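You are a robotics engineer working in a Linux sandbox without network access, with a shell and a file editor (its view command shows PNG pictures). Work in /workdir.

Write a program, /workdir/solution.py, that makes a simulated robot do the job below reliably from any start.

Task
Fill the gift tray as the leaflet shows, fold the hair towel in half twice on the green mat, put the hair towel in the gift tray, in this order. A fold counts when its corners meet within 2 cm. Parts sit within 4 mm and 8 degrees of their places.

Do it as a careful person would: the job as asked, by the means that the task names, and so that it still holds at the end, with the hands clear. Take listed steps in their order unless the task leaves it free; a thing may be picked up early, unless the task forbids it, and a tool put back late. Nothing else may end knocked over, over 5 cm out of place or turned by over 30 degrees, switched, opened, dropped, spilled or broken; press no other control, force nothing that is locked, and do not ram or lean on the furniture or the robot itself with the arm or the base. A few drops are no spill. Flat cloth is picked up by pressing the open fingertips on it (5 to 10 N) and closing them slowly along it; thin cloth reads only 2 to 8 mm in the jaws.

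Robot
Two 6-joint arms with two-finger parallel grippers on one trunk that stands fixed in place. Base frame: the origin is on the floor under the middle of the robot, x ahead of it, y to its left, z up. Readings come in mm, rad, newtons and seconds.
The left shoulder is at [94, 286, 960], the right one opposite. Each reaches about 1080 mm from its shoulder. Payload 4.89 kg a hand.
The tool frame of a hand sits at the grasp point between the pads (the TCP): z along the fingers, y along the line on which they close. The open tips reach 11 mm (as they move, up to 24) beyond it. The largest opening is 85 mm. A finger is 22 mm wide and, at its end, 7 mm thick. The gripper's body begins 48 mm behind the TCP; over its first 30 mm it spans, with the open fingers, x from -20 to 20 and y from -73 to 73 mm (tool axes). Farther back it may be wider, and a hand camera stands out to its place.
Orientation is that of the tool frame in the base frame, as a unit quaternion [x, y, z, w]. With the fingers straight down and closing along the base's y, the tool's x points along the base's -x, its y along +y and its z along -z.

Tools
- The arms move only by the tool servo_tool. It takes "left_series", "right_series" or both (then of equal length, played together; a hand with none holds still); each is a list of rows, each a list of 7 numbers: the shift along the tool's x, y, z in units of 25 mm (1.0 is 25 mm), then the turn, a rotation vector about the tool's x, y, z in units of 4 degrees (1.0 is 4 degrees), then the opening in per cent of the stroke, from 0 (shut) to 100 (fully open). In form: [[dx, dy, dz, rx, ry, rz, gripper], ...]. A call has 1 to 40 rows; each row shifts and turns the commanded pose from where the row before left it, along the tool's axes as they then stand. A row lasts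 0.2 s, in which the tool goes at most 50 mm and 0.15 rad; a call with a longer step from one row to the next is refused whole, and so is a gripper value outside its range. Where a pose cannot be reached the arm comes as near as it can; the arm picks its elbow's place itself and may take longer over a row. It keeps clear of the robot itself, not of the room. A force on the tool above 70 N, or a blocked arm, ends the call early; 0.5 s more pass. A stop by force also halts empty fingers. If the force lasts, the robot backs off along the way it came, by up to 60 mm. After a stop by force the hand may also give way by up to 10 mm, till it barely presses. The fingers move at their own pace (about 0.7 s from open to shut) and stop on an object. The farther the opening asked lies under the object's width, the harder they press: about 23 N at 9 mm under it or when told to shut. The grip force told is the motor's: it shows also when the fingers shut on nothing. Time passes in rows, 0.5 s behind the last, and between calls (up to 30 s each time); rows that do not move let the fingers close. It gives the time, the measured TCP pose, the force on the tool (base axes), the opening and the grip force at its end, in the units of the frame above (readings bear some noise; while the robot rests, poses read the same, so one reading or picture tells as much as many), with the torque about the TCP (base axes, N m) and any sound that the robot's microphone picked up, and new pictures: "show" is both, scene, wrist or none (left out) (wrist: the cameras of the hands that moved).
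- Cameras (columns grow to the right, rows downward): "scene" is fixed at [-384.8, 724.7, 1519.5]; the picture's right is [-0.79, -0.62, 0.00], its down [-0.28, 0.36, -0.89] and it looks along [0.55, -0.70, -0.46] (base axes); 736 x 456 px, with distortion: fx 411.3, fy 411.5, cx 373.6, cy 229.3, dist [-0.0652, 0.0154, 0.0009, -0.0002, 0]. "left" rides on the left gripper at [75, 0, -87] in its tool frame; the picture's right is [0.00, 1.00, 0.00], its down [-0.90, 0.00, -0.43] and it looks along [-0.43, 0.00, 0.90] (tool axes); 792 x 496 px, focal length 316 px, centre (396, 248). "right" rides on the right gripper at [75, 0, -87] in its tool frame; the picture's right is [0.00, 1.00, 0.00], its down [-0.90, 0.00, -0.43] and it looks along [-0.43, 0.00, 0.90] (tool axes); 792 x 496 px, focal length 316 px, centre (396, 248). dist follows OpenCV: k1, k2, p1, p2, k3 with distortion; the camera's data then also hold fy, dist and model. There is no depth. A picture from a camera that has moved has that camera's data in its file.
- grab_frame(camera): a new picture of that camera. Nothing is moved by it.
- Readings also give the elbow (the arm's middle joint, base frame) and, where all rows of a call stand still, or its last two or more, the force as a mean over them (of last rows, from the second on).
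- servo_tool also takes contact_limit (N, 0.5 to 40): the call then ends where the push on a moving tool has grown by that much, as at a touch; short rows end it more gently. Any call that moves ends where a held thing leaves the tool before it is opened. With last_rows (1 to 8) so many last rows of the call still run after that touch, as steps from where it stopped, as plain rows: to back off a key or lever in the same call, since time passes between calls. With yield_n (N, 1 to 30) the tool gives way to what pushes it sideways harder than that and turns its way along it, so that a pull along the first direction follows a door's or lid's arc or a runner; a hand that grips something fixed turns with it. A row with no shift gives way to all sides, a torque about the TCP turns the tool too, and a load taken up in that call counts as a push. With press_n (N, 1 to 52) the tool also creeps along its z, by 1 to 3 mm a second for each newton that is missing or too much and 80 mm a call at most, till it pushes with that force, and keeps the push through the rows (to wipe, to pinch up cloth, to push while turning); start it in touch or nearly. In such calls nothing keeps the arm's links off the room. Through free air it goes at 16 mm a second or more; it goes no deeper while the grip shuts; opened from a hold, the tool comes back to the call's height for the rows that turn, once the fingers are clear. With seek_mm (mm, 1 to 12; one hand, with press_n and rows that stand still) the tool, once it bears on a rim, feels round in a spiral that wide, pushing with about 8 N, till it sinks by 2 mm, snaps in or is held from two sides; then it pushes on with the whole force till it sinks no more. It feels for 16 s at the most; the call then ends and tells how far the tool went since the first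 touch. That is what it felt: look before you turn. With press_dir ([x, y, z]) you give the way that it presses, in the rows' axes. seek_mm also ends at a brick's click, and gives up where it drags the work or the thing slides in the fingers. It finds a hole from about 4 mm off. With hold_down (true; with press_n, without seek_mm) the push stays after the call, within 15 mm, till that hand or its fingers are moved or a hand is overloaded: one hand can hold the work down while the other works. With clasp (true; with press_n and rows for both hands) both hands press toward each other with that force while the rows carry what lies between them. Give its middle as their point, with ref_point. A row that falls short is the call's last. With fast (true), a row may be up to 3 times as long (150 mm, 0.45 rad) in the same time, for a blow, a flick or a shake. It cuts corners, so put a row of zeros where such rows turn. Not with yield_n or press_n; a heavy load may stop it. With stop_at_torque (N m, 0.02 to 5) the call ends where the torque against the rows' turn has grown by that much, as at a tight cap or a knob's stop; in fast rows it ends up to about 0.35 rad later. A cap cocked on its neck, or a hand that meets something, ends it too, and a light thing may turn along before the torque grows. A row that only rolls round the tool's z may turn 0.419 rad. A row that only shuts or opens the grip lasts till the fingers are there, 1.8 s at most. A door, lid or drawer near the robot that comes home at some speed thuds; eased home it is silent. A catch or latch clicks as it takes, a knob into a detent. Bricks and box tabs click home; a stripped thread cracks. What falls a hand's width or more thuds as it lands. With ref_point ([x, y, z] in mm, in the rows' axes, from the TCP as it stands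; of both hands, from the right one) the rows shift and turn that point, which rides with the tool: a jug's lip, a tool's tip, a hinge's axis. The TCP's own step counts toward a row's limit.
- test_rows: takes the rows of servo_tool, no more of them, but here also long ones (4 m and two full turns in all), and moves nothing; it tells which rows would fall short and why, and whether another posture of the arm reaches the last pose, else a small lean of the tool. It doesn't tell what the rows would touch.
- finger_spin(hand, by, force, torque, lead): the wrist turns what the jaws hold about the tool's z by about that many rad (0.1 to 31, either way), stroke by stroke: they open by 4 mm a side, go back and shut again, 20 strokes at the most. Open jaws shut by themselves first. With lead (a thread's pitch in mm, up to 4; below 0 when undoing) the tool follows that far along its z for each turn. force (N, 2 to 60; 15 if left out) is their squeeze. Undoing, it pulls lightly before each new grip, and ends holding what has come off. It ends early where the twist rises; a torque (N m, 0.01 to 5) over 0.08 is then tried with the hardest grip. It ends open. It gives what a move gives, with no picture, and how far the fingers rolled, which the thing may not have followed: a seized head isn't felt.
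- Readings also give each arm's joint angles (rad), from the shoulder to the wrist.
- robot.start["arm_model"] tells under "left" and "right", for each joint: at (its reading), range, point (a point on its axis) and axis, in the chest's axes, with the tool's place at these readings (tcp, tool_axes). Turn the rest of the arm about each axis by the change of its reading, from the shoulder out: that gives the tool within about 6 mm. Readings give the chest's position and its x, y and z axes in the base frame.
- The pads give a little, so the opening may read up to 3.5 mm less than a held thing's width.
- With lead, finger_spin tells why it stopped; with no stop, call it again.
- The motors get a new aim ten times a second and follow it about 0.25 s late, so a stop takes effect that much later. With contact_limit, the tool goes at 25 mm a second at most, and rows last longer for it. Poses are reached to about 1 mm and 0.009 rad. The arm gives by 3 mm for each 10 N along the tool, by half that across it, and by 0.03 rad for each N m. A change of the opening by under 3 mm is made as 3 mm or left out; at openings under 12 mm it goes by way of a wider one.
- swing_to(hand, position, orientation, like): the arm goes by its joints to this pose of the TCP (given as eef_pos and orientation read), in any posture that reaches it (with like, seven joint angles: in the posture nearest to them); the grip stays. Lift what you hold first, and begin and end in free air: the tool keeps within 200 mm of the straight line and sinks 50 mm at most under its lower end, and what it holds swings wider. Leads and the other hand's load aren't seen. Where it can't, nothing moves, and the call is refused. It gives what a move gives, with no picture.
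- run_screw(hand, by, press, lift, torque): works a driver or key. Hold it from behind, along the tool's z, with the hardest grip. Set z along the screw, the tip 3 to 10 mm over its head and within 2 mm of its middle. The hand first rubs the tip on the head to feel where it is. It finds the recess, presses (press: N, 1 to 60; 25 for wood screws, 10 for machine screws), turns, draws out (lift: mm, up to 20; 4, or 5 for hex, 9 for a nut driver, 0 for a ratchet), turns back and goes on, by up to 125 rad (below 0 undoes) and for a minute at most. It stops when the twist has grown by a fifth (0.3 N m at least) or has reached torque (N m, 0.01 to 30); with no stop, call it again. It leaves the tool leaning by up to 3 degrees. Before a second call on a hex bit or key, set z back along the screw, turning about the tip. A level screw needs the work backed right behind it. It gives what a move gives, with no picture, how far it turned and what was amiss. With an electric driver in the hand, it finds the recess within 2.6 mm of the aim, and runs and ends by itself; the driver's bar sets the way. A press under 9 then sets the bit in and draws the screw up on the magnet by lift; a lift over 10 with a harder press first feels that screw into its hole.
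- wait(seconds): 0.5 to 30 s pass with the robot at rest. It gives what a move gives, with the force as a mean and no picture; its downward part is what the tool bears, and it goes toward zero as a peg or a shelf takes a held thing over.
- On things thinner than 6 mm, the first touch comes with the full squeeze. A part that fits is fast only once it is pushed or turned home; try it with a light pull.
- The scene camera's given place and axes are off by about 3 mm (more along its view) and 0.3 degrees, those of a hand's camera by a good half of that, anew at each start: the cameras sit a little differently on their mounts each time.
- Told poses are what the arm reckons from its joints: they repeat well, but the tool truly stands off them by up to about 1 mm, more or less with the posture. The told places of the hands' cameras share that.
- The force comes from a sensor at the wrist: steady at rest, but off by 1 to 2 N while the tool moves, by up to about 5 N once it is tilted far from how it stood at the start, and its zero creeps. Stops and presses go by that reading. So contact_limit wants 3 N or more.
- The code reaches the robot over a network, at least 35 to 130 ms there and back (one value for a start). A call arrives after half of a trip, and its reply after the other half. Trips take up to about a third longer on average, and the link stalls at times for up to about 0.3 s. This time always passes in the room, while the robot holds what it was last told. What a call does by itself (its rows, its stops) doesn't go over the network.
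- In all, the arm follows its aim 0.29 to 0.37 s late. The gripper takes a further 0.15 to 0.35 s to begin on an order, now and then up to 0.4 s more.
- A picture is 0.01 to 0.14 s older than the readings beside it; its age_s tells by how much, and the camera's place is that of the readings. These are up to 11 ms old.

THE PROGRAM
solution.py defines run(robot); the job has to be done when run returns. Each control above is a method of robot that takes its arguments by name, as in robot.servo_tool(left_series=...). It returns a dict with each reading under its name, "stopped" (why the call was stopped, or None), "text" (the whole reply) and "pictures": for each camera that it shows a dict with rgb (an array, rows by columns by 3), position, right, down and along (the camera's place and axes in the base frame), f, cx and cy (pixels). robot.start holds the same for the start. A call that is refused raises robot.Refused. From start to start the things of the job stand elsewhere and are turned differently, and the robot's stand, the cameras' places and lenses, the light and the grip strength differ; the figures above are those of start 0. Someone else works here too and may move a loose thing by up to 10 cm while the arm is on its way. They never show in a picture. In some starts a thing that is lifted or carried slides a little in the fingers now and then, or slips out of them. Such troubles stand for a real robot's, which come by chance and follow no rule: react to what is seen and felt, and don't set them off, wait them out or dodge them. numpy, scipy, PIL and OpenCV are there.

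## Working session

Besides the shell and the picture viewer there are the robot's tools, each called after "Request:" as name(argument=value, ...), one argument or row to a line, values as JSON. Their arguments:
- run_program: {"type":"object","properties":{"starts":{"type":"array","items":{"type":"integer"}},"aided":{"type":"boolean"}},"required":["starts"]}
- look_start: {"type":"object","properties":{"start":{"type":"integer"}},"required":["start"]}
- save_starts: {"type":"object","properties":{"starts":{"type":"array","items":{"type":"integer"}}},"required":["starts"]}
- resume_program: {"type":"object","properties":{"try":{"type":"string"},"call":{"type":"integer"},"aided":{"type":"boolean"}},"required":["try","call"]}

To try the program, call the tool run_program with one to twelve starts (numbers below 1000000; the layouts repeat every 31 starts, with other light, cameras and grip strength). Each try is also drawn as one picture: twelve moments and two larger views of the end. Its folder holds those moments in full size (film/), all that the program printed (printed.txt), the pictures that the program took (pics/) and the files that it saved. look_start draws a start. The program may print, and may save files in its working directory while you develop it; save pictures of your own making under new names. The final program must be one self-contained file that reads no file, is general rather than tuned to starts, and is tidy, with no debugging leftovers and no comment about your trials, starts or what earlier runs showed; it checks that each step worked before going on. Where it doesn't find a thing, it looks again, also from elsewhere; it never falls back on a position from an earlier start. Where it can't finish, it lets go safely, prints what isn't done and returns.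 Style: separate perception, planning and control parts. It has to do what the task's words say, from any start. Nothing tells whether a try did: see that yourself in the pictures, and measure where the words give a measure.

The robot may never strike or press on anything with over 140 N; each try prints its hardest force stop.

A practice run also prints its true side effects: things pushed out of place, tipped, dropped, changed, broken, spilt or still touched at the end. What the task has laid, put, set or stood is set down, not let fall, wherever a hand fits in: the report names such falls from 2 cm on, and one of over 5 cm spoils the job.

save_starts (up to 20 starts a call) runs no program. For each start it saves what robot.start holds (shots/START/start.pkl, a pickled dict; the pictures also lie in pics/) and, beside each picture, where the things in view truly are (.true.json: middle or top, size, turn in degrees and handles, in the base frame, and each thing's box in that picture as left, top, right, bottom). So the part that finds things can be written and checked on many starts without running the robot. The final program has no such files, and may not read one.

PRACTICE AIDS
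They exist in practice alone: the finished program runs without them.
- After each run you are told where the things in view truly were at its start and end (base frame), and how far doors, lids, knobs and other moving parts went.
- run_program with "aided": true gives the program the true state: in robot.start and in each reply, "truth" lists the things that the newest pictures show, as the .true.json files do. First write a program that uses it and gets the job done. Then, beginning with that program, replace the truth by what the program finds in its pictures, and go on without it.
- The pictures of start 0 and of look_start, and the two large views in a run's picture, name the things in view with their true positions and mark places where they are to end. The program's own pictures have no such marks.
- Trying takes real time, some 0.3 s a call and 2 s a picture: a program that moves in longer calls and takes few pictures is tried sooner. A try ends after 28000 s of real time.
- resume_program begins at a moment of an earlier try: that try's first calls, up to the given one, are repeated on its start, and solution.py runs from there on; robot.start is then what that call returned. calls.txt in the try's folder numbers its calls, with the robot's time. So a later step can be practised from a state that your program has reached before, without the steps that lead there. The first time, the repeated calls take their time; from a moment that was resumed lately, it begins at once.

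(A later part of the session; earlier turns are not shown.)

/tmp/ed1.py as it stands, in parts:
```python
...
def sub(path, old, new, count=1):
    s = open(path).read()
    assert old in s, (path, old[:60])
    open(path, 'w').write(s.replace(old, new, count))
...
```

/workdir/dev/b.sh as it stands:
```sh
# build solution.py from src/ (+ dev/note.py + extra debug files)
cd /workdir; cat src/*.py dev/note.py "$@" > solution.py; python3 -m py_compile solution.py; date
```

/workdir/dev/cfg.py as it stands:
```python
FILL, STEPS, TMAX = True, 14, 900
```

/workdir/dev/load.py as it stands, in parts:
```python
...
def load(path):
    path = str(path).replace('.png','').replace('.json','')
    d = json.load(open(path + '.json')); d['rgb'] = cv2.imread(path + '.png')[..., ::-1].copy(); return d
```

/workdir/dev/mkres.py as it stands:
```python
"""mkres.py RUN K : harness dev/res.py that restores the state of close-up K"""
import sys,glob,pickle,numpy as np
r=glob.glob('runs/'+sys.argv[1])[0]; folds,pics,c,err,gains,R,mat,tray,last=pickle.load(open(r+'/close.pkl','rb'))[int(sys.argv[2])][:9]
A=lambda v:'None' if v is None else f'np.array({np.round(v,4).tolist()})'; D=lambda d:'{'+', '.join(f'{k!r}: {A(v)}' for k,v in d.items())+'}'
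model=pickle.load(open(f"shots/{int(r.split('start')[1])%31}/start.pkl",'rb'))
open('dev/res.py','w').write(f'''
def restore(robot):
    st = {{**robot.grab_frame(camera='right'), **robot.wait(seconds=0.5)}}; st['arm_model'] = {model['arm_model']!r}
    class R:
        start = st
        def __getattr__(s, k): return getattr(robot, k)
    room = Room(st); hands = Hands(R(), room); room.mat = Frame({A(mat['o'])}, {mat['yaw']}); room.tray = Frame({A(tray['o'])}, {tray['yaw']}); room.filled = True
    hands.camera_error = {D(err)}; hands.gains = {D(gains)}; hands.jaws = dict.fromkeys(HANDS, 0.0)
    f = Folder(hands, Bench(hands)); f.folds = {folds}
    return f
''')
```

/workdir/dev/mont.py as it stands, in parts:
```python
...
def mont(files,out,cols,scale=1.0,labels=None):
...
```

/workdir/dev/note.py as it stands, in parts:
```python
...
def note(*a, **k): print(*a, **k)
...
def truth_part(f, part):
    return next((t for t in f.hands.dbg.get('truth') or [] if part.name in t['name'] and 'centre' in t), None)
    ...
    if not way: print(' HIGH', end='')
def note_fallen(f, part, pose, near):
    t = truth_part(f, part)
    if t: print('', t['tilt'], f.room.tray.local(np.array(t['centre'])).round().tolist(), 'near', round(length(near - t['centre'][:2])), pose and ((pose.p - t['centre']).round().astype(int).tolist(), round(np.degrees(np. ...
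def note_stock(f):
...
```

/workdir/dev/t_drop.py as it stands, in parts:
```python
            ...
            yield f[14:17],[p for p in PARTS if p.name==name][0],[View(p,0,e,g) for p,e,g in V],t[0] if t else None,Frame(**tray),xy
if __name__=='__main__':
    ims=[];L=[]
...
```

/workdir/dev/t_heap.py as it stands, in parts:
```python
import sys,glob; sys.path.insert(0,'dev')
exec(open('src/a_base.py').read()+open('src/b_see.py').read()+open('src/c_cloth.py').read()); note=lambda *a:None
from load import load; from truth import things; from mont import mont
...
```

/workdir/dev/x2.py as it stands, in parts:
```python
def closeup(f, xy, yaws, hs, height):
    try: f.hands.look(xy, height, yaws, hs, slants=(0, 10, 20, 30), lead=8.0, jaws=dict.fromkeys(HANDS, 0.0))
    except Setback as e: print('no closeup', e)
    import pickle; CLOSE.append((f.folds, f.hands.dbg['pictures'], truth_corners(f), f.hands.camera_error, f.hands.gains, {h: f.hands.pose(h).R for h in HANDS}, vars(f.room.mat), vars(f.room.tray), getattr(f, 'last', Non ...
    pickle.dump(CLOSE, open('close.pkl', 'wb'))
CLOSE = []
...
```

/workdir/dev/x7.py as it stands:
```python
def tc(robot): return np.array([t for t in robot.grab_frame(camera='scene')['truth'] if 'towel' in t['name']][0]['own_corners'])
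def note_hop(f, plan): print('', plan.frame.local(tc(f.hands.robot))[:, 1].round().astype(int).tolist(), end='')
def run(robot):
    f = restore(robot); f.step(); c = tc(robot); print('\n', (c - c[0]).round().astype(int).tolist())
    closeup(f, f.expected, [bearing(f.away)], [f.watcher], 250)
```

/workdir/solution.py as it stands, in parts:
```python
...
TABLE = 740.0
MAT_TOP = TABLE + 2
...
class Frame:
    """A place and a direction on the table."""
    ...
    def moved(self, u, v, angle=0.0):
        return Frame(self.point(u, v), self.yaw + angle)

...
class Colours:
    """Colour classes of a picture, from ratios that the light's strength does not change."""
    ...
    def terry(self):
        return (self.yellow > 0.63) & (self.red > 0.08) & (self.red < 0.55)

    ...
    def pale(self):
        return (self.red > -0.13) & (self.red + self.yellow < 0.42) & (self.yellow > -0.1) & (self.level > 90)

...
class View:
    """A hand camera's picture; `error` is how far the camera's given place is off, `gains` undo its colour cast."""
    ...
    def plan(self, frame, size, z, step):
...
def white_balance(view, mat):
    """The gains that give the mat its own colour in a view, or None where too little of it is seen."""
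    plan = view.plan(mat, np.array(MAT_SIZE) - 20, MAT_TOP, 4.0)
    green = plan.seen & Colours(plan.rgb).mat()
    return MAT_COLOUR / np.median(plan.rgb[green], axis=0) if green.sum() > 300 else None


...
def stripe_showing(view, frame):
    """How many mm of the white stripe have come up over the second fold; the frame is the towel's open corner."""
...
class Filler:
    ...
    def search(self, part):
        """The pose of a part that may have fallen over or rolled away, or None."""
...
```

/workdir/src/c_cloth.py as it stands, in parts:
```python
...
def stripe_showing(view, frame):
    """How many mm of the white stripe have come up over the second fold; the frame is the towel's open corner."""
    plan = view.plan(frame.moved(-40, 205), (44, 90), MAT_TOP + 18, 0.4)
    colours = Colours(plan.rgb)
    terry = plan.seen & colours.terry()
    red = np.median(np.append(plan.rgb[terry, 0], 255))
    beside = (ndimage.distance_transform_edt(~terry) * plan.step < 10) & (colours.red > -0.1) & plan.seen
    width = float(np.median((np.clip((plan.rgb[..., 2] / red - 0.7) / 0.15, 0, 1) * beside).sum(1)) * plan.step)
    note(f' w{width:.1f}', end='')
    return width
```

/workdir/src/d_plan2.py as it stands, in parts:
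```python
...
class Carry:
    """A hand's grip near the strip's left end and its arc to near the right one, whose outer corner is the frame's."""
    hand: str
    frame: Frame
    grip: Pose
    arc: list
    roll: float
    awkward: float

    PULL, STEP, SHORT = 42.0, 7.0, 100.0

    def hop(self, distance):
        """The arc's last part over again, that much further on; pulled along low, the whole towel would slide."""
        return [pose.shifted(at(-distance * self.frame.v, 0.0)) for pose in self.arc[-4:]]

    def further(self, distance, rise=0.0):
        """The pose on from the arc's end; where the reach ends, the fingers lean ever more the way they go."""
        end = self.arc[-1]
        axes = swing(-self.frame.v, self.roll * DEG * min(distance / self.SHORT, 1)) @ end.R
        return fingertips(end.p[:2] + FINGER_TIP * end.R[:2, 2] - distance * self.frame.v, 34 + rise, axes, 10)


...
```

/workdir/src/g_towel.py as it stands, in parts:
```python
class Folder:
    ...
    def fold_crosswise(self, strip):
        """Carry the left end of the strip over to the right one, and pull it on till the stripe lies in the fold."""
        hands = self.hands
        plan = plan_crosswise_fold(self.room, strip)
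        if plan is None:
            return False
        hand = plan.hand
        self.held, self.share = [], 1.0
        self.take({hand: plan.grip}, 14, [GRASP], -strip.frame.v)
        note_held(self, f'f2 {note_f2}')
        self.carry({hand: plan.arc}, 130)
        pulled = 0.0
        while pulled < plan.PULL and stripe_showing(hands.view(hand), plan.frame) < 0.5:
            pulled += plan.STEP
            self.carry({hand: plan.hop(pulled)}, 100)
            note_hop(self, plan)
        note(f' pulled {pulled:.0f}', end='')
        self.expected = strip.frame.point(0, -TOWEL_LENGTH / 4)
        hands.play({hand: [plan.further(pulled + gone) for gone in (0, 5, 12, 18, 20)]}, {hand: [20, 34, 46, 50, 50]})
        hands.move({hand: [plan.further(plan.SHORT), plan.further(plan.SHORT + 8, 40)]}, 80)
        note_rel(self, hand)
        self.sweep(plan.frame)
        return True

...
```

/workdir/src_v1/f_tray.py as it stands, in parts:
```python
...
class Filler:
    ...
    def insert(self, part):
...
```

Request:
resume_program(
  try="048_start745",
  call=150,
  aided=true,
)

```text
start 745: the program ran to its end; ended at 348 s after 28 calls; force stops 0; side effects: none; picture: runs/049_start745/film.png
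truly, at the start (base frame, mm): mini shampoo middle [714.0, 299.0, 782.0], turned 91.0 degrees; mini conditioner middle [701.0, 216.0, 782.0], turned -80.0 degrees; mini shower gel middle [664.0, 279.0, 782.0], turned -3.0 degrees; wrapped soap middle [698.0, 83.0, 760.0], turned -158.0 degrees; hair towel middle [853.0, -282.0, 763.0], its own corners [[838.0, -298.0, 745.0], [966.0, -384.0, 747.0], [918.0, -146.0, 745.0], [731.0, -172.0, 745.0]], 34% lying open; green mat top [825.0, -205.0, 742.0], turned -90.0 degrees; gift tray top [914.0, 185.0, 745.0], turned 180.0 degrees; gift tray middle [880.0, 185.0, 757.0], turned 180.0 degrees
truly, at the end (base frame, mm): mini shampoo middle [784.0, 283.0, 787.0], turned 91.0 degrees; mini conditioner middle [783.0, 225.0, 787.0], turned -79.0 degrees; mini shower gel middle [783.0, 167.0, 787.0], turned -11.0 degrees; wrapped soap middle [783.0, 95.0, 765.0], turned 179.0 degrees; hair towel middle [839.0, -305.0, 753.0], its own corners [[897.0, -394.0, 745.0], [904.0, -405.0, 752.0], [901.0, -411.0, 758.0], [900.0, -399.0, 763.0]], 26% lying open; green mat top [825.0, -205.0, 742.0], turned -90.0 degrees; gift tray top [914.0, 185.0, 745.0], turned 180.0 degrees; gift leaflet middle [1182.0, -159.0, 873.0], turned -91.0 degrees; red mailer left inner wall middle [783.0, -611.0, 741.0], turned to -0.0 degrees (shut 90.0, open 0.0); red mailer left back ear middle [860.0, -678.0, 741.0], turned to 0.0 degrees (shut 90.0, open 0.0); red mailer left outer wall middle [783.0, -670.0, 741.0], turned to -0.0 degrees (shut 90.0, open 0.0); red mailer left lid wing middle [938.0, -689.0, 741.0], turned to 0.0 degrees (shut 90.0, open 0.0)
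truly, parts that move: red mailer left inner wall turns from 90 (shut) to 0 (open) degrees: -0 at the start, -0 to -0 on the way, -0 at the end; red mailer left wall top turns from 90 (shut) to 0 (open) degrees: -0 at the start, -0 to -0 on the way, -0 at the end; red mailer left front ear turns from 90 (shut) to 0 (open) degrees: -0 at the start, -0 to -0 on the way, -0 at the end; red mailer left outer wall turns from 90 (shut) to 0 (open) degrees: -0 at the start, -0 to -0 on the way, -0 at the end; red mailer left back ear turns from 90 (shut) to 0 (open) degrees: 0 at the start, 0 to 0 on the way, 0 at the end; red mailer left lid wing turns from 90 (shut) to 0 (open) degrees: 0 at the start, 0 to 0 on the way, 0 at the end; red mailer lid turns from 90 (shut) to 0 (open) degrees: -0 at the start, -0 to -0 on the way, -0 at the end; red mailer front wall turns from 90 (shut) to 0 (open) degrees: 0 at the start, 0 to 0 on the way, 0 at the end
t307 a0.53 (8,10) [144,140,421,431] [[-13,16],[-6,4],[-11,-2],[-5,-11]]
  f2 ['r', 0, 0, 0, 0] [12.1]; w0.0 [22, 10, 101, 109] w0.0 [22, 11, 94, 102] w0.0 [23, 11, 88, 95] w0.0 [23, 11, 80, 88] w2.5 pulled 28
 [[0, 0, 0], [7, -11, 7], [4, -17, 13], [3, -5, 18]]
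```

```bash
cd /workdir; cat dev/t_sliver.py dev/load.py; cut -c1-260 runs/041*/printed.txt | grep -E "^V|f2|swept|rel" | cut -c1-150 | head -50
```

```text
import sys,glob,re; sys.path.insert(0,'dev')
exec(open('solution.py').read()); note=lambda *a,**k:None
from load import load; from mont import mont
M=Frame(np.array([775.,-155]),0.); ims=[]; L=[]
def items():
    for run,ks in (('041',(0,1,3,4,7,8,9,11)),('042',(0,1,2,3,4,6,7,9,10))):
        for k in ks:
            r=f'runs/{run}_start{31*k}'; t=open(r+'/printed.txt').read()
            m=re.search(r'(?:held|rel) (\[\[.*?\]\]) z .* at (\[.*?\])',t); d=re.search(r'(?:done|swept) (\[\[.*?\]\])',t)
            c0=np.array(eval(m[2]),float); q=np.array(eval(d[1]),float); h=np.array(eval(m[1]),float)
            p=[p for p in map(load,sorted(glob.glob(r+'/pics/*right.json'))) if p['position'][2]<TABLE+170][-1]; g=white_balance(View(load(r+'/pics/000_right.json'),85),M)
            yield f'{run}.{k} {q[1,1]+12:.0f}',View(p,9,0,g),Frame(c0+[max(h[0,0],0)+2,min(h[0,1],0)-2],0.)
for name,v,F in items():
    P=v.plan(F.moved(-60,205),(130,70),MAT_TOP+18,0.5); ims.append(np.clip(P.rgb*P.seen[...,None],0,255).astype(np.uint8)[::-1,::-1,::-1].copy()); L.append(name)
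    print(name,round(stripe_showing(v,F),2))
mont(ims,'view/a.png',9,1.15,L)
print()
for name,v,F in items():
    P=v.plan(F.moved(-40,205),(44,90),MAT_TOP+18,0.4); C=Colours(P.rgb); T=P.seen&C.terry(); d=ndimage.distance_transform_edt(~T)*P.step
    red=np.median(P.rgb[...,0][T]); out=[]
    for lo in (0.5,0.6,0.7):
        x=np.clip((P.rgb[...,2]/red-lo)/(0.85-lo),0,1)*(d<10)*(C.red>-0.1); out.append(np.median(x.sum(1))*P.step)
    pk=np.median((P.rgb[...,2]*(d<10)*(C.red>-0.1)).max(1))/red
    lum=np.median((P.rgb[...,1]*(d<10)*(C.red>-0.1)).max(1))/np.median(P.rgb[...,1][T])
    print(name,np.round(out,2),round(pk,2),round(lum,2),round(red), round(np.median(P.rgb[...,2][P.seen&C.mat()])/red,2))
import json, cv2, numpy as np
def load(path):
    path = str(path).replace('.png','').replace('.json','')
    d = json.load(open(path + '.json')); d['rgb'] = cv2.imread(path + '.png')[..., ::-1].copy(); return d
V 0 -4 23 [280. 275. 420. 404.] F1 (27,1,0,(1.0,8,8,0),(1.0,8,8,0))  f1 [3.2, 7.6];[3.2, 5.6] R [ 8. -4.] L [ 7. -7.]
 arc 90 short 72  f2 ['r', 0, 0, 0] [10.8]; held [[8, -4], [-2, 66], [-6, 73]] z [745, 751, 767, 765] at [876, -347]
V 4 8 23 [281. 276. 418. 403.] F1 (25,1,0,(1.0,8,8,0),(1.0,8,8,0))  f1 [6.4, 6.4];[5.3, 4.0] R [ 4. -7.] L [ 1. -5.]
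 arc 105 short 84  f2 ['r', 12, 12, 0] [9.9]; held [[4, -5], [-8, 73], [-13, 85]] z [745, 749, 770, 766] at [884, -341]
V 5 11 23 [281. 279. 420. 409.] F1 (24,-7,0,(1.0,8,8,0),(1.0,8,8,0))  f1 [3.6, 4.8];[3.2, 4.4] R [ 37. -11.] L [41. -5.]
 arc 120 short 84  f2 ['r', 0, 0, 0] [10.4]; held [[36, -9], [33, 68], [-5, 73]] z [745, 757, 770, 763] at [835, -347]
V 6 -4 31 [278. 277. 420. 406.] F1 (27,-1,0,(1.0,8,8,0),(1.0,8,8,0))  f1 [3.6, 5.2];[3.6, 4.9] R [ 3. -6.] L [ 4. -9.]
 arc 90 short 72  f2 ['r', 0, 0, 0] [8.5]; held [[3, -5], [-6, 58], [-8, 64]] z [745, 749, 773, 766] at [874, -343]
V 7 -1 31 [280. 280. 420. 406.] F1 (25,-4,0,(1.0,8,8,0),(1.0,8,8,0))  f1 [4.1, 4.4];[4.1, 4.1] R [ 3. -6.] L [  6. -10.]
 arc 105 short 72  f2 ['r', 0, 0, 0] [11.2]; held [[2, -4], [-4, 64], [-6, 68]] z [745, 751, 773, 766] at [877, -350]
V 8 2 31 [278. 278. 418. 407.] F1 (27,4,0,(1.0,8,8,0),(1.0,8,8,0))  f1 [4.1, 5.4];[4.1, 5.1] R [ 5. -6.] L [  5. -10.]
 arc 120 short 72  f2 ['r', 0, 0, 0] [9.5]; held [[6, -4], [1, 62], [-3, 67]] z [745, 751, 774, 766] at [876, -343]
V 9 5 31 [279. 277. 420. 408.] F1 (27,-3,0,(1.0,8,8,0),(1.0,8,8,0))  f1 [6.4, 7.2];[4.0, 4.0] R [ 4. -2.] L [ 6. -8.]
 arc 90 short 84  f2 ['r', 12, 12, 0] [12.0]; held [[5, -2], [0, 83], [-5, 88]] z [745, 751, 776, 767] at [880, -348]
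V 1 -1 23 [279. 278. 420. 406.] F1 (24,-3,0,(1.0,8,8,0),(1.0,8,8,0))  f1 [4.3, 4.0];[4.0, 4.0] R [ 6. -3.] L [ 4. -7.]
 arc 105 short 72  f2 ['r', 0, 0, 0] [9.3]; held [[6, -2], [-10, 72], [-3, 67]] z [745, 751, 770, 768] at [872, -349]
V 10 8 31 [278. 279. 420. 406.] F1 (25,-4,0,(1.0,8,8,0),(1.0,8,8,0))  f1 [6.3, 4.8];[2.7, 4.5] R [-34. -22.] L [  5. -24.]
 arc 105 short 84  f2 ['r', 12, 12, 0] [7.5]; held [[-34, -22], [-7, 53], [-16, 76]] z [745, 745, 779, 766] at [903, -337]
V 11 11 31 [279. 279. 419. 406.] F1 (25,-7,0,(1.0,8,8,0),(1.0,8,8,0))  f1 [4.1, 4.1];[3.7, 4.1] R [-37.  -7.] L [40. -1.]
 arc 120 short 84  f2 ['r', 0, 0, 0] [11.1]; held [[-36, -7], [-19, 90], [-35, 111]] z [745, 750, 780, 776] at [906, -361]
V 2 2 23 [280. 278. 420. 406.] F1 (24,-4,0,(1.0,8,8,0),(1.0,8,8,0))  f1 [4.1, 4.1];[4.1, 4.1] R [ 8. -5.] L [ 4. -6.]
 arc 120 short 72  f2 ['r', 0, 0, 0] [8.9]; held [[7, -5], [-7, 67], [0, 64]] z [745, 750, 769, 767] at [875, -344]
V 3 5 23 [279. 279. 420. 406.] F1 (24,-1,0,(1.0,8,8,0),(1.0,8,8,0))  f1 [4.8, 3.9];[4.8, 3.9] R [ 6. -4.] L [ 4. -6.]
 arc 90 short 84  f2 ['r', 0, 0, 0] [7.6]; held [[6, -3], [-6, 82], [0, 78]] z [745, 751, 769, 766] at [876, -348]
```

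```bash
cd /workdir && cat > dev/t_len.py <<'E'
import sys,glob,re,pickle; sys.path.insert(0,'dev')
exec(open('solution.py').read()); note=lambda *a,**k:None
from load import load; from mont import mont
M=Frame(np.array([775.,-155]),0.); ims=[]; L=[]
def items():
    for run,ks in (('041',(0,1,3,4,7,8,9)),('042',(0,1,2,3,6,7,9,10))):
        for k in ks:
            r=f'runs/{run}_start{31*k}'; t=open(r+'/printed.txt').read()
            m=re.search(r'(?:held|rel) (\[\[.*?\]\]) z .* at (\[.*?\])',t); d=re.search(r'(?:done|swept) (\[\[.*?\]\])',t)
            c0=np.array(eval(m[2]),float); q=np.array(eval(d[1]),float); h=np.array(eval(m[1]),float)
            p=[p for p in map(load,sorted(glob.glob(r+'/pics/*right.json'))) if p['position'][2]<TABLE+170][-1]; g=white_balance(View(load(r+'/pics/000_right.json'),85),M)
            yield f'{run}.{k} {q[2,1]:.0f} {q[1,1]:.0f} {q[0,1]:.0f}',View(p,9,0,g),Frame(c0+[max(h[0,0],0)+2,min(h[0,1],0)-2],0.),q[2,1]-q[0,1]
    g=pickle.load(open('runs/048_start745/close.pkl','rb'))[0][4]['right']
    for k,p in enumerate([p for p in map(load,sorted(glob.glob('runs/049_start745/pics/*right.json'))) if p['position'][2]<TABLE+170]):
        yield f'049 {-5+7.3*(4-k):.0f}',View(p,9,0,g),Frame(np.array([906.,-408]),0.),6+7.3*(4-k)
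def span(v,F):
    out=[]
    for c,z in ((0,MAT_TOP+10),(205,MAT_TOP+14)):
        P=v.plan(F.moved(-40,c),(44,90),z,0.4); C=Colours(P.rgb); T=P.seen&(C.terry()|(C.pale()&(P.rgb[...,2]>110))); T=ndimage.binary_opening(T,iterations=2)
        out.append(np.median(T.sum(1))*0.4-45); ims.append(np.clip(P.rgb*P.seen[...,None]*(0.6+0.4*T[...,None]),0,255).astype(np.uint8)[::-1,::-1,::-1].copy()); L.append('')
    return out
if __name__=='__main__':
  for name,v,F,y in items():
    a,b=span(v,F); L[-1]=name; print(name,'| c3-c1',round(y),'hem',round(a,1),'nose',round(b,1),'D',round(205+a+b,1),'res',round(y-2*(a+b),1),'w',round(stripe_showing(v,F),1))
  mont(ims,'view/a.png',8,0.8,L)
E
rm -f view/a.png; python3 dev/t_len.py
```

```text
041.0 -17 -25 -4 | c3-c1 -13 hem -14.2 nose 6.2 D 197.0 res 3.0 w 6.0
041.1 -25 -34 -2 | c3-c1 -23 hem -9.8 nose -15.8 D 179.4 res 28.2 w 8.2
041.3 0 -16 -4 | c3-c1 4 hem -2.2 nose -5.0 D 197.8 res 18.4 w 1.1
041.4 81 -20 -6 | c3-c1 87 hem -0.2 nose 6.6 D 211.4 res 74.2 w 3.5
041.7 -3 -15 -5 | c3-c1 2 hem 0.6 nose -5.4 D 200.2 res 11.6 w 1.2
041.8 -4 -15 -5 | c3-c1 1 hem -10.6 nose 1.8 D 196.2 res 18.6 w 1.9
041.9 17 5 -1 | c3-c1 18 hem -5.4 nose 7.0 D 206.6 res 14.8 w 0.0
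042.0 10 -3 -6 | c3-c1 16 hem -1.0 nose 9.0 D 213.0 res 0.0 w 0.0
042.1 7 -2 -4 | c3-c1 11 hem 4.6 nose -7.4 D 202.2 res 16.6 w 0.8
042.2 8 0 -7 | c3-c1 15 hem 2.2 nose 6.6 D 213.8 res -2.6 w 0.3
042.3 9 -3 -4 | c3-c1 13 hem -0.2 nose -0.2 D 204.6 res 13.8 w 0.3
042.6 9 0 -4 | c3-c1 13 hem 1.2 nose 1.0 D 207.2 res 8.6 w 0.2
042.7 20 11 -11 | c3-c1 31 hem -2.6 nose 17.8 D 220.2 res 0.6 w 0.0
042.9 31 22 -6 | c3-c1 37 hem -3.4 nose 14.6 D 216.2 res 14.6 w 0.0
042.10 8 1 -2 | c3-c1 10 hem 3.8 nose -2.6 D 206.2 res 7.6 w 0.0
049 24 | c3-c1 35 hem -0.8 nose 22.2 D 226.4 res -7.6 w 0.0
049 17 | c3-c1 28 hem -1.8 nose 21.4 D 224.6 res -11.3 w 0.0
049 10 | c3-c1 21 hem -2.2 nose 13.4 D 216.2 res -1.8 w 0.0
049 2 | c3-c1 13 hem -2.4 nose 5.0 D 207.6 res 8.1 w 0.1
049 -5 | c3-c1 6 hem -2.6 nose 3.4 D 205.8 res 4.4 w 2.7
```

View /workdir/view/a.png

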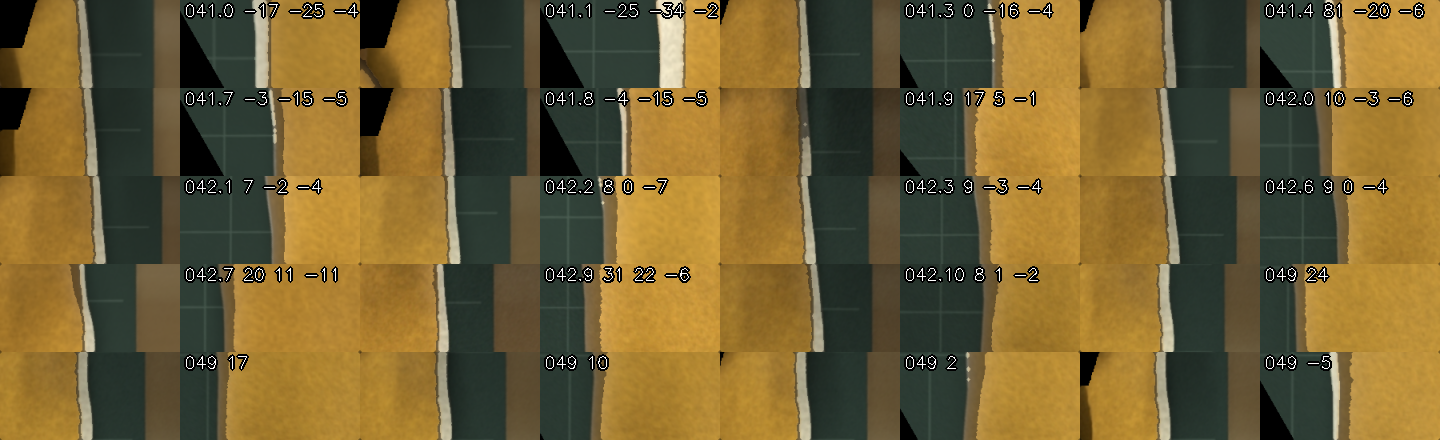

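```bash
cd /workdir && cat > /tmp/t.py <<'E'
import sys; sys.path.insert(0,'dev')
from t_len import *
for name,v,F,y in sorted(items(),key=lambda t:float(t[0].split()[1])):
    plan = v.plan(F.moved(-40, 205), (64, 90), MAT_TOP + 18, 0.4); colours = Colours(plan.rgb)
    terry = plan.seen & colours.terry(); red = np.median(np.append(plan.rgb[terry, 0], 255))
    beside = (ndimage.distance_transform_edt(~terry) * plan.step < 10) & (colours.red > -0.1) & plan.seen
    o=[]
    for lo in (0.7,0.6,0.5):
        w=(np.clip((plan.rgb[..., 2] / red - lo) / 0.15, 0, 1) * beside).sum(1)*plan.step
        o.append(np.round([w.mean(),*np.percentile(w,[50,80])],1).tolist())
    print(name.ljust(20),o, round(np.percentile((plan.rgb[...,2]*beside).max(1)/red,80),2))
E
python3 /tmp/t.py
```

```text
041.1 -25 -34 -2     [[8.1, 8.2, 8.4], [8.6, 8.6, 8.8], [9.0, 9.0, 9.1]] 1.0
041.0 -17 -25 -4     [[6.2, 6.1, 6.6], [6.9, 6.8, 7.4], [7.5, 7.3, 8.1]] 1.04
049 -5               [[2.5, 2.4, 3.4], [3.0, 3.0, 3.9], [3.8, 3.8, 4.6]] 0.98
041.8 -4 -15 -5      [[2.0, 1.9, 2.4], [2.6, 2.5, 3.0], [3.2, 3.1, 3.7]] 0.95
041.7 -3 -15 -5      [[1.2, 1.1, 1.4], [1.7, 1.7, 1.8], [2.4, 2.4, 2.5]] 0.94
041.3 0 -16 -4       [[1.1, 1.1, 1.3], [1.6, 1.6, 1.8], [2.3, 2.3, 2.5]] 0.92
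049 2                [[0.3, 0.1, 0.8], [1.2, 0.9, 1.8], [3.2, 2.9, 4.0]] 0.84
042.1 7 -2 -4        [[0.6, 0.5, 0.9], [1.2, 1.2, 1.6], [2.8, 2.7, 3.4]] 0.9
042.2 8 0 -7         [[0.5, 0.3, 0.9], [1.3, 1.2, 1.6], [3.0, 2.9, 3.4]] 0.88
042.10 8 1 -2        [[0.1, 0.0, 0.3], [0.8, 0.6, 1.4], [2.6, 2.2, 3.5]] 0.77
042.3 9 -3 -4        [[0.3, 0.2, 0.6], [1.0, 1.0, 1.3], [2.5, 2.5, 2.8]] 0.84
042.6 9 0 -4         [[0.3, 0.2, 0.4], [1.1, 1.1, 1.3], [2.9, 2.9, 3.3]] 0.8
042.0 10 -3 -6       [[0.0, 0.0, 0.1], [0.9, 0.9, 1.1], [3.1, 3.0, 3.4]] 0.72
049 10               [[0.0, 0.0, 0.0], [0.6, 0.6, 0.7], [2.2, 2.0, 2.6]] 0.7
041.9 17 5 -1        [[0.0, 0.0, 0.1], [0.7, 0.7, 0.9], [2.3, 2.2, 2.5]] 0.72
049 17               [[0.0, 0.0, 0.0], [0.5, 0.4, 0.5], [1.8, 1.8, 2.0]] 0.69
042.7 20 11 -11      [[0.0, 0.0, 0.0], [0.3, 0.3, 0.4], [1.7, 1.7, 1.9]] 0.67
049 24               [[0.0, 0.0, 0.0], [0.4, 0.4, 0.4], [1.8, 1.8, 1.9]] 0.68
042.9 31 22 -6       [[0.0, 0.0, 0.0], [0.5, 0.5, 0.6], [2.4, 2.4, 2.6]] 0.7
041.4 81 -20 -6      [[3.4, 3.4, 3.7], [4.0, 4.0, 4.3], [4.6, 4.7, 4.9]] 1.04
```

```bash
cd /workdir && python3 - <<'E'
exec(open('/tmp/ed1.py').read().split("P='src")[0])
sub('src/d_plan2.py','PULL, STEP, SHORT = 42.0, 7.0, 100.0','PULL, STEP, SHORT = 40.0, 5.0, 100.0')
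sub('src/c_cloth.py','(44, 90), MAT_TOP + 18, 0.4)','(64, 90), MAT_TOP + 18, 0.4)')
sub('src/c_cloth.py','width = float(np.median((np.clip((plan.rgb[..., 2] / red - 0.7) / 0.15, 0, 1) * beside).sum(1)) * plan.step)','width = float(np.percentile((np.clip((plan.rgb[..., 2] / red - 0.7) / 0.15, 0, 1) * beside).sum(1), 80) * plan.step)')
sub('src/g_towel.py','plan.frame) < 0.5:','plan.frame) < 0.35:')
sub('dev/x2.py',"import pickle; CLOSE.append((f.folds,","import pickle; print(f' #{len(CLOSE)}@{f.hands.reply[\"time\"]:.0f}', end=''); CLOSE.append((f.folds,")
sub('dev/note.py',"def note_fallen(f, part, pose, near):\n    t = truth_part(f, part)\n    if t: print('', t['tilt'],","def note_fallen(f, part, pose, near):\n    t = truth_part(f, part)\n    if t and pose: print('', t['tilt'],")
E
echo "FILL, STEPS, TMAX = True, 14, 640" > dev/cfg.py; bash dev/b.sh dev/cfg.py dev/x2.py; V=1 python3 dev/dry.py 0 3 17 20
```

```text
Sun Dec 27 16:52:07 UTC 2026
0 [ 775. -155.] 0 [18.  0.] o-10,32/14,20 nip o+114,20/0,20 o-10,32/0,20 o+114,20/0,20 F1(28,0,0,(1.0,8,8,0),(1.0,8,8,0)) f2 [r,0,0,0,0] pulled40 towl0,0,35 spine l 7s
3 [855. 175.] 90 [16. 62.] o+10,20/0,20 nip o-114,20/0,44 o-114,20/0,44 o+114,20/14,20 F1(97,36,90,(0.8,-8,-24,180),(1.0,16,8,0)) f2 [l,0,0,24,0] pulled40 
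   <<8 [3.11052842562: [l[1029,308,795] reach] .. [r[648,308,757] reach]>> 
   <<9 no way to get : [l[670,371,757] obstacle seg1 by 13] .. [l[969,308,838] reach]>> 
   <<10 no way to get : [l[670,371,757] obstacle seg1 by 13] .. [l[969,308,838] reach]>> 20s
 NOWAY folds:61>fold_crosswise:1688>carry:1607>move:1204 8 l[957, 208, 806] reach
17 [855.  75.] 90 [16. 62.] slide l [-146.   22.] 0 o+10,20/0,20 nip o-114,32/0,32 o-126,32/0,32 o+126,20/14,20 F1(97,36,90,(0.6,-16,-32,180),(1.0,8,8,0)) f2 [l,0,0,24,0] 
   <<8 the arms canno: [l[1029,208,795] reach] .. [l[957,208,806] reach]>> 
   <<9 no way to get : [l[670,271,757] obstacle seg1 by 29] .. [l[480,460,1080] obstacle seg1 by 31]>> 
   <<10 no way to get : [l[670,271,757] obstacle seg1 by 29] .. [l[480,460,1080] obstacle seg1 by 31]>> 19s
20 [ 799. -269.] 45 [32. -0.] o-126,44/14,44 nip o+10,20/26,20 o-10,20/0,44 o+10,20/26,20 F1(-8,0,0,(1.0,8,8,0),(1.0,0,0,0)) f2 [r,0,0,12,0] pulled40 towl0,0,35 spine l 13s
```

Request:
run_program(
  starts=[744,748,749,751,752,753,756,758,772,747,761,764],
  aided=true,
)

```text
start 744: the program ran to its end; ended at 373 s after 165 calls; force stops 0; side effects: none; picture: runs/050_start744/film.png
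truly, at the start (base frame, mm): mini shampoo middle [654.0, 365.0, 782.0], turned 115.0 degrees; mini conditioner middle [629.0, 277.0, 782.0], turned 74.0 degrees; mini shower gel middle [655.0, 218.0, 782.0], turned -85.0 degrees; wrapped soap middle [635.0, 143.0, 760.0], turned 158.0 degrees; hair towel middle [795.0, -185.0, 762.0], its own corners [[793.0, -189.0, 746.0], [919.0, -281.0, 749.0], [865.0, -75.0, 745.0], [678.0, -76.0, 745.0]], 38% lying open; green mat top [775.0, -155.0, 742.0], turned -90.0 degrees; gift tray top [864.0, 235.0, 745.0], turned 180.0 degrees; gift tray middle [830.0, 235.0, 757.0], turned 180.0 degrees
truly, at the end (base frame, mm): mini shampoo middle [735.0, 332.0, 787.0], turned 116.0 degrees; mini conditioner middle [735.0, 274.0, 787.0], turned 75.0 degrees; mini shower gel middle [735.0, 216.0, 787.0], turned -86.0 degrees; wrapped soap middle [735.0, 145.0, 765.0], turned -180.0 degrees; hair towel middle [873.0, 262.0, 757.0], its own corners [[943.0, 171.0, 748.0], [947.0, 158.0, 757.0], [943.0, 171.0, 760.0], [940.0, 175.0, 765.0]], 26% lying open; green mat top [775.0, -155.0, 742.0], turned -90.0 degrees; gift tray top [866.0, 235.0, 745.0], turned -180.0 degrees; gift tray middle [832.0, 235.0, 757.0], turned -180.0 degrees; gift leaflet middle [1113.0, -10.0, 873.0], turned -89.0 degrees; red mailer left front ear middle [656.0, -628.0, 741.0], turned to -0.0 degrees (shut 90.0, open 0.0); red mailer left inner wall middle [733.0, -561.0, 741.0], turned to -0.0 degrees (shut 90.0, open 0.0); red mailer left wall top middle [733.0, -590.0, 741.0], turned to -0.0 degrees (shut 90.0, open 0.0)
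truly, parts that move: red mailer left front ear turns from 90 (shut) to 0 (open) degrees: -0 at the start, -0 to -0 on the way, -0 at the end; red mailer left inner wall turns from 90 (shut) to 0 (open) degrees: -0 at the start, -0 to -0 on the way, -0 at the end; red mailer left wall top turns from 90 (shut) to 0 (open) degrees: -0 at the start, -0 to -0 on the way, -0 at the end; red mailer left outer wall turns from 90 (shut) to 0 (open) degrees: -0 at the start, -0 to -0 on the way, -0 at the end; red mailer left back ear turns from 90 (shut) to 0 (open) degrees: 0 at the start, 0 to 0 on the way, 0 at the end; red mailer left lid wing turns from 90 (shut) to 0 (open) degrees: 0 at the start, 0 to 0 on the way, 0 at the end; red mailer front wall turns from 90 (shut) to 0 (open) degrees: 0 at the start, 0 to 0 on the way, 0 at the end; red mailer lid turns from 90 (shut) to 0 (open) degrees: -0 at the start, -0 to -0 on the way, -0 at the end
 sham [1.1, -0.9] cond [1.2, 0.2] show [1.5, -0.2] soap [1.3, 0.9]t126 a0.39  
  open-1 [(3,32),(1,29)] [8.8, 4.4];  half 193 [7.7, 3.5];t172 a0.57  
  open+1 [(2,33),(1,28)] [6.8, 4.0];  half 167 [4.0, 4.0];t218 a0.97 (4,20) [253,278,407,394] [[2,-7],[-5,-4],[-6,0],[-2,0]]
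  open-1 [(3,32),(0,30)] [6.4, 4.0];  half 168 [5.5, 3.5];t264 a0.99 (3,11) [271,273,399,417] [[0,2],[-2,1],[1,0],[1,0]]
 F1 (27,-26,0,(1.0,8,8,0),(1.0,8,8,0))  f1 [5.5, 5.3];t305 a0.52 (6,13) [144,140,418,425] [[-12,11],[-4,3],[-9,-1],[-5,-8]]
 #0@307  f2 ['r', 0, 0, 0, 0] [8.8]; w0.5 pulled 0t335 a0.27 (11,8) [145,148,213,213] S16 [[-9,6],[-1,-1],[-9,2],[-11,11]]
 #1@337 tow l0,0,35  spine l [9.2]; #2@373TRAY S 18 [[74, -64], [78, -77], [74, -64], [71, -60]]

start 748: the program ran to its end; ended at 542 s after 208 calls; force stops 0; side effects: none; picture: runs/050_start748/film.png
truly, at the start (base frame, mm): mini shampoo middle [682.0, 402.0, 782.0], turned -88.0 degrees; mini conditioner middle [671.0, 353.0, 782.0], turned -94.0 degrees; mini shower gel middle [681.0, 245.0, 782.0], turned 113.0 degrees; wrapped soap middle [677.0, 161.0, 760.0], turned 7.0 degrees; hair towel middle [836.0, -169.0, 763.0], its own corners [[842.0, -165.0, 745.0], [967.0, -215.0, 746.0], [857.0, -20.0, 745.0], [692.0, -77.0, 745.0]], 31% lying open; green mat top [825.0, -105.0, 742.0], turned -90.0 degrees; gift tray top [914.0, 285.0, 745.0], turned 180.0 degrees
truly, at the end (base frame, mm): mini shampoo middle [782.0, 383.0, 787.0], turned -88.0 degrees; mini conditioner middle [782.0, 326.0, 787.0], turned -94.0 degrees; mini shower gel middle [782.0, 267.0, 787.0], turned 113.0 degrees; wrapped soap middle [782.0, 194.0, 765.0], turned 1.0 degrees; hair towel middle [924.0, 320.0, 759.0], its own corners [[993.0, 229.0, 748.0], [996.0, 216.0, 752.0], [993.0, 228.0, 760.0], [991.0, 236.0, 766.0]], 25% lying open; green mat top [825.0, -105.0, 742.0], turned -90.0 degrees; gift tray top [914.0, 285.0, 745.0], turned 180.0 degrees; gift tray middle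 [880.0, 285.0, 757.0], turned 180.0 degrees; red mailer left front ear middle [706.0, -578.0, 741.0], turned to -0.0 degrees (shut 90.0, open 0.0); gift leaflet middle [1180.0, 3.0, 873.0], turned -85.0 degrees
truly, parts that move: red mailer left front ear turns from 90 (shut) to 0 (open) degrees: -0 at the start, -0 to -0 on the way, -0 at the end; red mailer left back ear turns from 90 (shut) to 0 (open) degrees: 0 at the start, 0 to 0 on the way, 0 at the end; red mailer left inner wall turns from 90 (shut) to 0 (open) degrees: -0 at the start, -0 to -0 on the way, -0 at the end; red mailer left wall top turns from 90 (shut) to 0 (open) degrees: -0 at the start, -0 to -0 on the way, -0 at the end; red mailer left outer wall turns from 90 (shut) to 0 (open) degrees: -0 at the start, -0 to -0 on the way, -0 at the end; red mailer left lid wing turns from 90 (shut) to 0 (open) degrees: 0 at the start, 0 to 0 on the way, 0 at the end; red mailer front wall turns from 90 (shut) to 0 (open) degrees: 0 at the start, 0 to 0 on the way, 0 at the end; red mailer lid turns from 90 (shut) to 0 (open) degrees: -0 at the start, -0 to -0 on the way, -0 at the end
 sham [-0.2, -0.2] cond [-0.8, 0.2] show [0.2, -0.2] soap [-0.2, -0.9]t122 a0.33  
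  open-1 [(3,30),(1,31)] [7.3, 7.3];  half 191 [5.9, 4.5];t173 a0.60  
  open+1 [(2,35),(1,33)] [7.3, 5.9];  half 168 [4.5, 4.9];t229 a0.84  
  open+1 [(2,34),(0,32)] [5.9, 5.9];  half 194 [5.9, 4.5];t285 a0.53  
  MISS r 0.0 [3.5];nip  open-1 [(3,32),(0,11)] [3.5, 3.8];  half 174 [3.1, 3.5];t345 a0.96 (3,16) [235,274,400,414] [[26,11],[-2,-5],[-2,-2],[-2,-1]]
  open-1 [(3,33),(0,23)] [6.3, 12.2];  half 168 [4.5, 11.9];t390 a0.95 (5,13) [247,276,404,413] [[20,6],[-1,-5],[-3,-2],[0,-2]]
  open+1 [(2,35),(1,31)] [5.9, 4.5];  half 174 [4.5, 4.5];t439 a1.01 (4,8) [278,277,416,405] [[-2,-1],[-4,1],[-5,1],[-1,0]]
 F1 (-48,-26,0,(1.0,8,8,0),(1.0,8,8,0))  f1 [3.8, 4.5];t475 a0.53 (6,10) [143,140,423,423] [[-10,9],[-3,1],[-8,-1],[-4,-7]]
 #0@477  f2 ['r', 0, 0, 0, 0] [8.8]; w0.9 pulled 0t505 a0.27 (11,8) [143,148,213,212] S12 [[-7,6],[0,-2],[-6,-1],[-7,8]]
 #1@507 tow l0,10,35  spine l [9.1]; #2@541TRAY S 21 [[80, -56], [83, -69], [80, -57], [78, -49]]

start 749: the program ran to its end; ended at 365 s after 161 calls; force stops 0; side effects: none; picture: runs/050_start749/film.png
truly, at the start (base frame, mm): mini shampoo middle [683.0, 524.0, 782.0], turned 173.0 degrees; mini conditioner middle [700.0, 468.0, 782.0], turned -31.0 degrees; mini shower gel middle [664.0, 380.0, 782.0], turned 32.0 degrees; wrapped soap middle [685.0, 305.0, 760.0], turned 170.0 degrees; hair towel middle [816.0, -5.0, 765.0], its own corners [[794.0, -12.0, 745.0], [906.0, -113.0, 746.0], [900.0, 16.0, 763.0], [745.0, 146.0, 745.0]], 30% lying open; green mat top [825.0, -5.0, 742.0], turned -90.0 degrees; gift tray top [914.0, 385.0, 745.0], turned 180.0 degrees; red mailer left inner wall middle [783.0, -411.0, 741.0], turned to -0.0 degrees (shut 90.0, open 0.0)
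truly, at the end (base frame, mm): mini shampoo middle [783.0, 483.0, 787.0], turned 173.0 degrees; mini conditioner middle [782.0, 424.0, 787.0], turned -32.0 degrees; mini shower gel middle [782.0, 366.0, 787.0], turned 32.0 degrees; wrapped soap middle [782.0, 294.0, 765.0], turned 180.0 degrees; hair towel middle [914.0, 417.0, 759.0], its own corners [[977.0, 320.0, 748.0], [980.0, 312.0, 755.0], [978.0, 320.0, 760.0], [981.0, 331.0, 766.0]], 25% lying open; green mat top [825.0, -5.0, 742.0], turned -90.0 degrees; gift tray top [914.0, 385.0, 745.0], turned 180.0 degrees; gift tray middle [880.0, 385.0, 757.0], turned 180.0 degrees; gift leaflet middle [1156.0, 161.0, 873.0], turned -89.0 degrees; red mailer left front ear middle [706.0, -478.0, 741.0], turned to -0.0 degrees (shut 90.0, open 0.0); red mailer front wall middle [705.0, -585.0, 741.0], turned to 0.0 degrees (shut 90.0, open 0.0)
truly, parts that move: red mailer left inner wall turns from 90 (shut) to 0 (open) degrees: -0 at the start, -0 to -0 on the way, -0 at the end; red mailer left front ear turns from 90 (shut) to 0 (open) degrees: -0 at the start, -0 to -0 on the way, -0 at the end; red mailer front wall turns from 90 (shut) to 0 (open) degrees: 0 at the start, 0 to 0 on the way, 0 at the end; red mailer left wall top turns from 90 (shut) to 0 (open) degrees: -0 at the start, -0 to -0 on the way, -0 at the end; red mailer left outer wall turns from 90 (shut) to 0 (open) degrees: -0 at the start, -0 to -0 on the way, -0 at the end; red mailer left back ear turns from 90 (shut) to 0 (open) degrees: 0 at the start, 0 to 0 on the way, 0 at the end; red mailer left lid wing turns from 90 (shut) to 0 (open) degrees: 0 at the start, 0 to 0 on the way, 0 at the end; red mailer lid turns from 90 (shut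) to 0 (open) degrees: -0 at the start, -0 to -0 on the way, -0 at the end
 sham [0.5, -0.2] cond [-0.1, -0.5] show [-0.1, 0.5] soap [-0.2, -1.3]t118 a0.30 (18,38) 
  open+1 [(3,31),(1,33)] [6.8, 6.8];  half 192 [6.8, 3.6];t173 a0.56  
  open-1 [(3,24),(0,33)] [9.6, 8.3];  half 169 [6.5, 4.4];t216 a0.96 (4,18) [274,259,395,412] [[1,-2],[0,1],[-2,4],[-1,-9]]
  open+1 [(2,31),(1,35)] [6.8, 8.1];  half 166 [4.4, 3.9];t266 a1.01 (5,14) [273,278,417,400] [[1,-1],[-3,-3],[-5,0],[-1,-1]]
 F1 (-49,-26,0,(1.0,8,8,0),(1.0,8,8,0))  f1 [3.9, 3.9];t301 a0.52 (4,13) [143,138,423,422] [[-11,6],[-5,1],[-3,-2],[-4,-6]]
 #0@303  f2 ['r', 12, 12, 0, 0] [9.6]; w0.4 pulled 0t330 a0.27 (9,6) [146,147,207,217] S14 [[-14,6],[-5,2],[-9,2],[-6,15]]
 #1@332 tow l0,0,35  spine l [9.6]; #2@365TRAY S 19 [[63, -62], [66, -70], [64, -62], [67, -51]]

start 751: the program ran to its end; ended at 681 s after 254 calls; force stops 0; side effects: none; picture: runs/050_start751/film.png
truly, at the start (base frame, mm): mini shampoo middle [641.0, 371.0, 782.0], turned 15.0 degrees; mini conditioner middle [663.0, 248.0, 782.0], turned -16.0 degrees; mini shower gel middle [609.0, 265.0, 782.0], turned 96.0 degrees; wrapped soap middle [654.0, 171.0, 760.0], turned -172.0 degrees; hair towel middle [796.0, -159.0, 763.0], its own corners [[783.0, -176.0, 745.0], [933.0, -222.0, 747.0], [820.0, -27.0, 745.0], [663.0, -72.0, 745.0]], 34% lying open; green mat top [775.0, -105.0, 742.0], turned -90.0 degrees; gift tray top [864.0, 285.0, 745.0], turned 180.0 degrees; gift tray middle [830.0, 285.0, 757.0], turned 180.0 degrees
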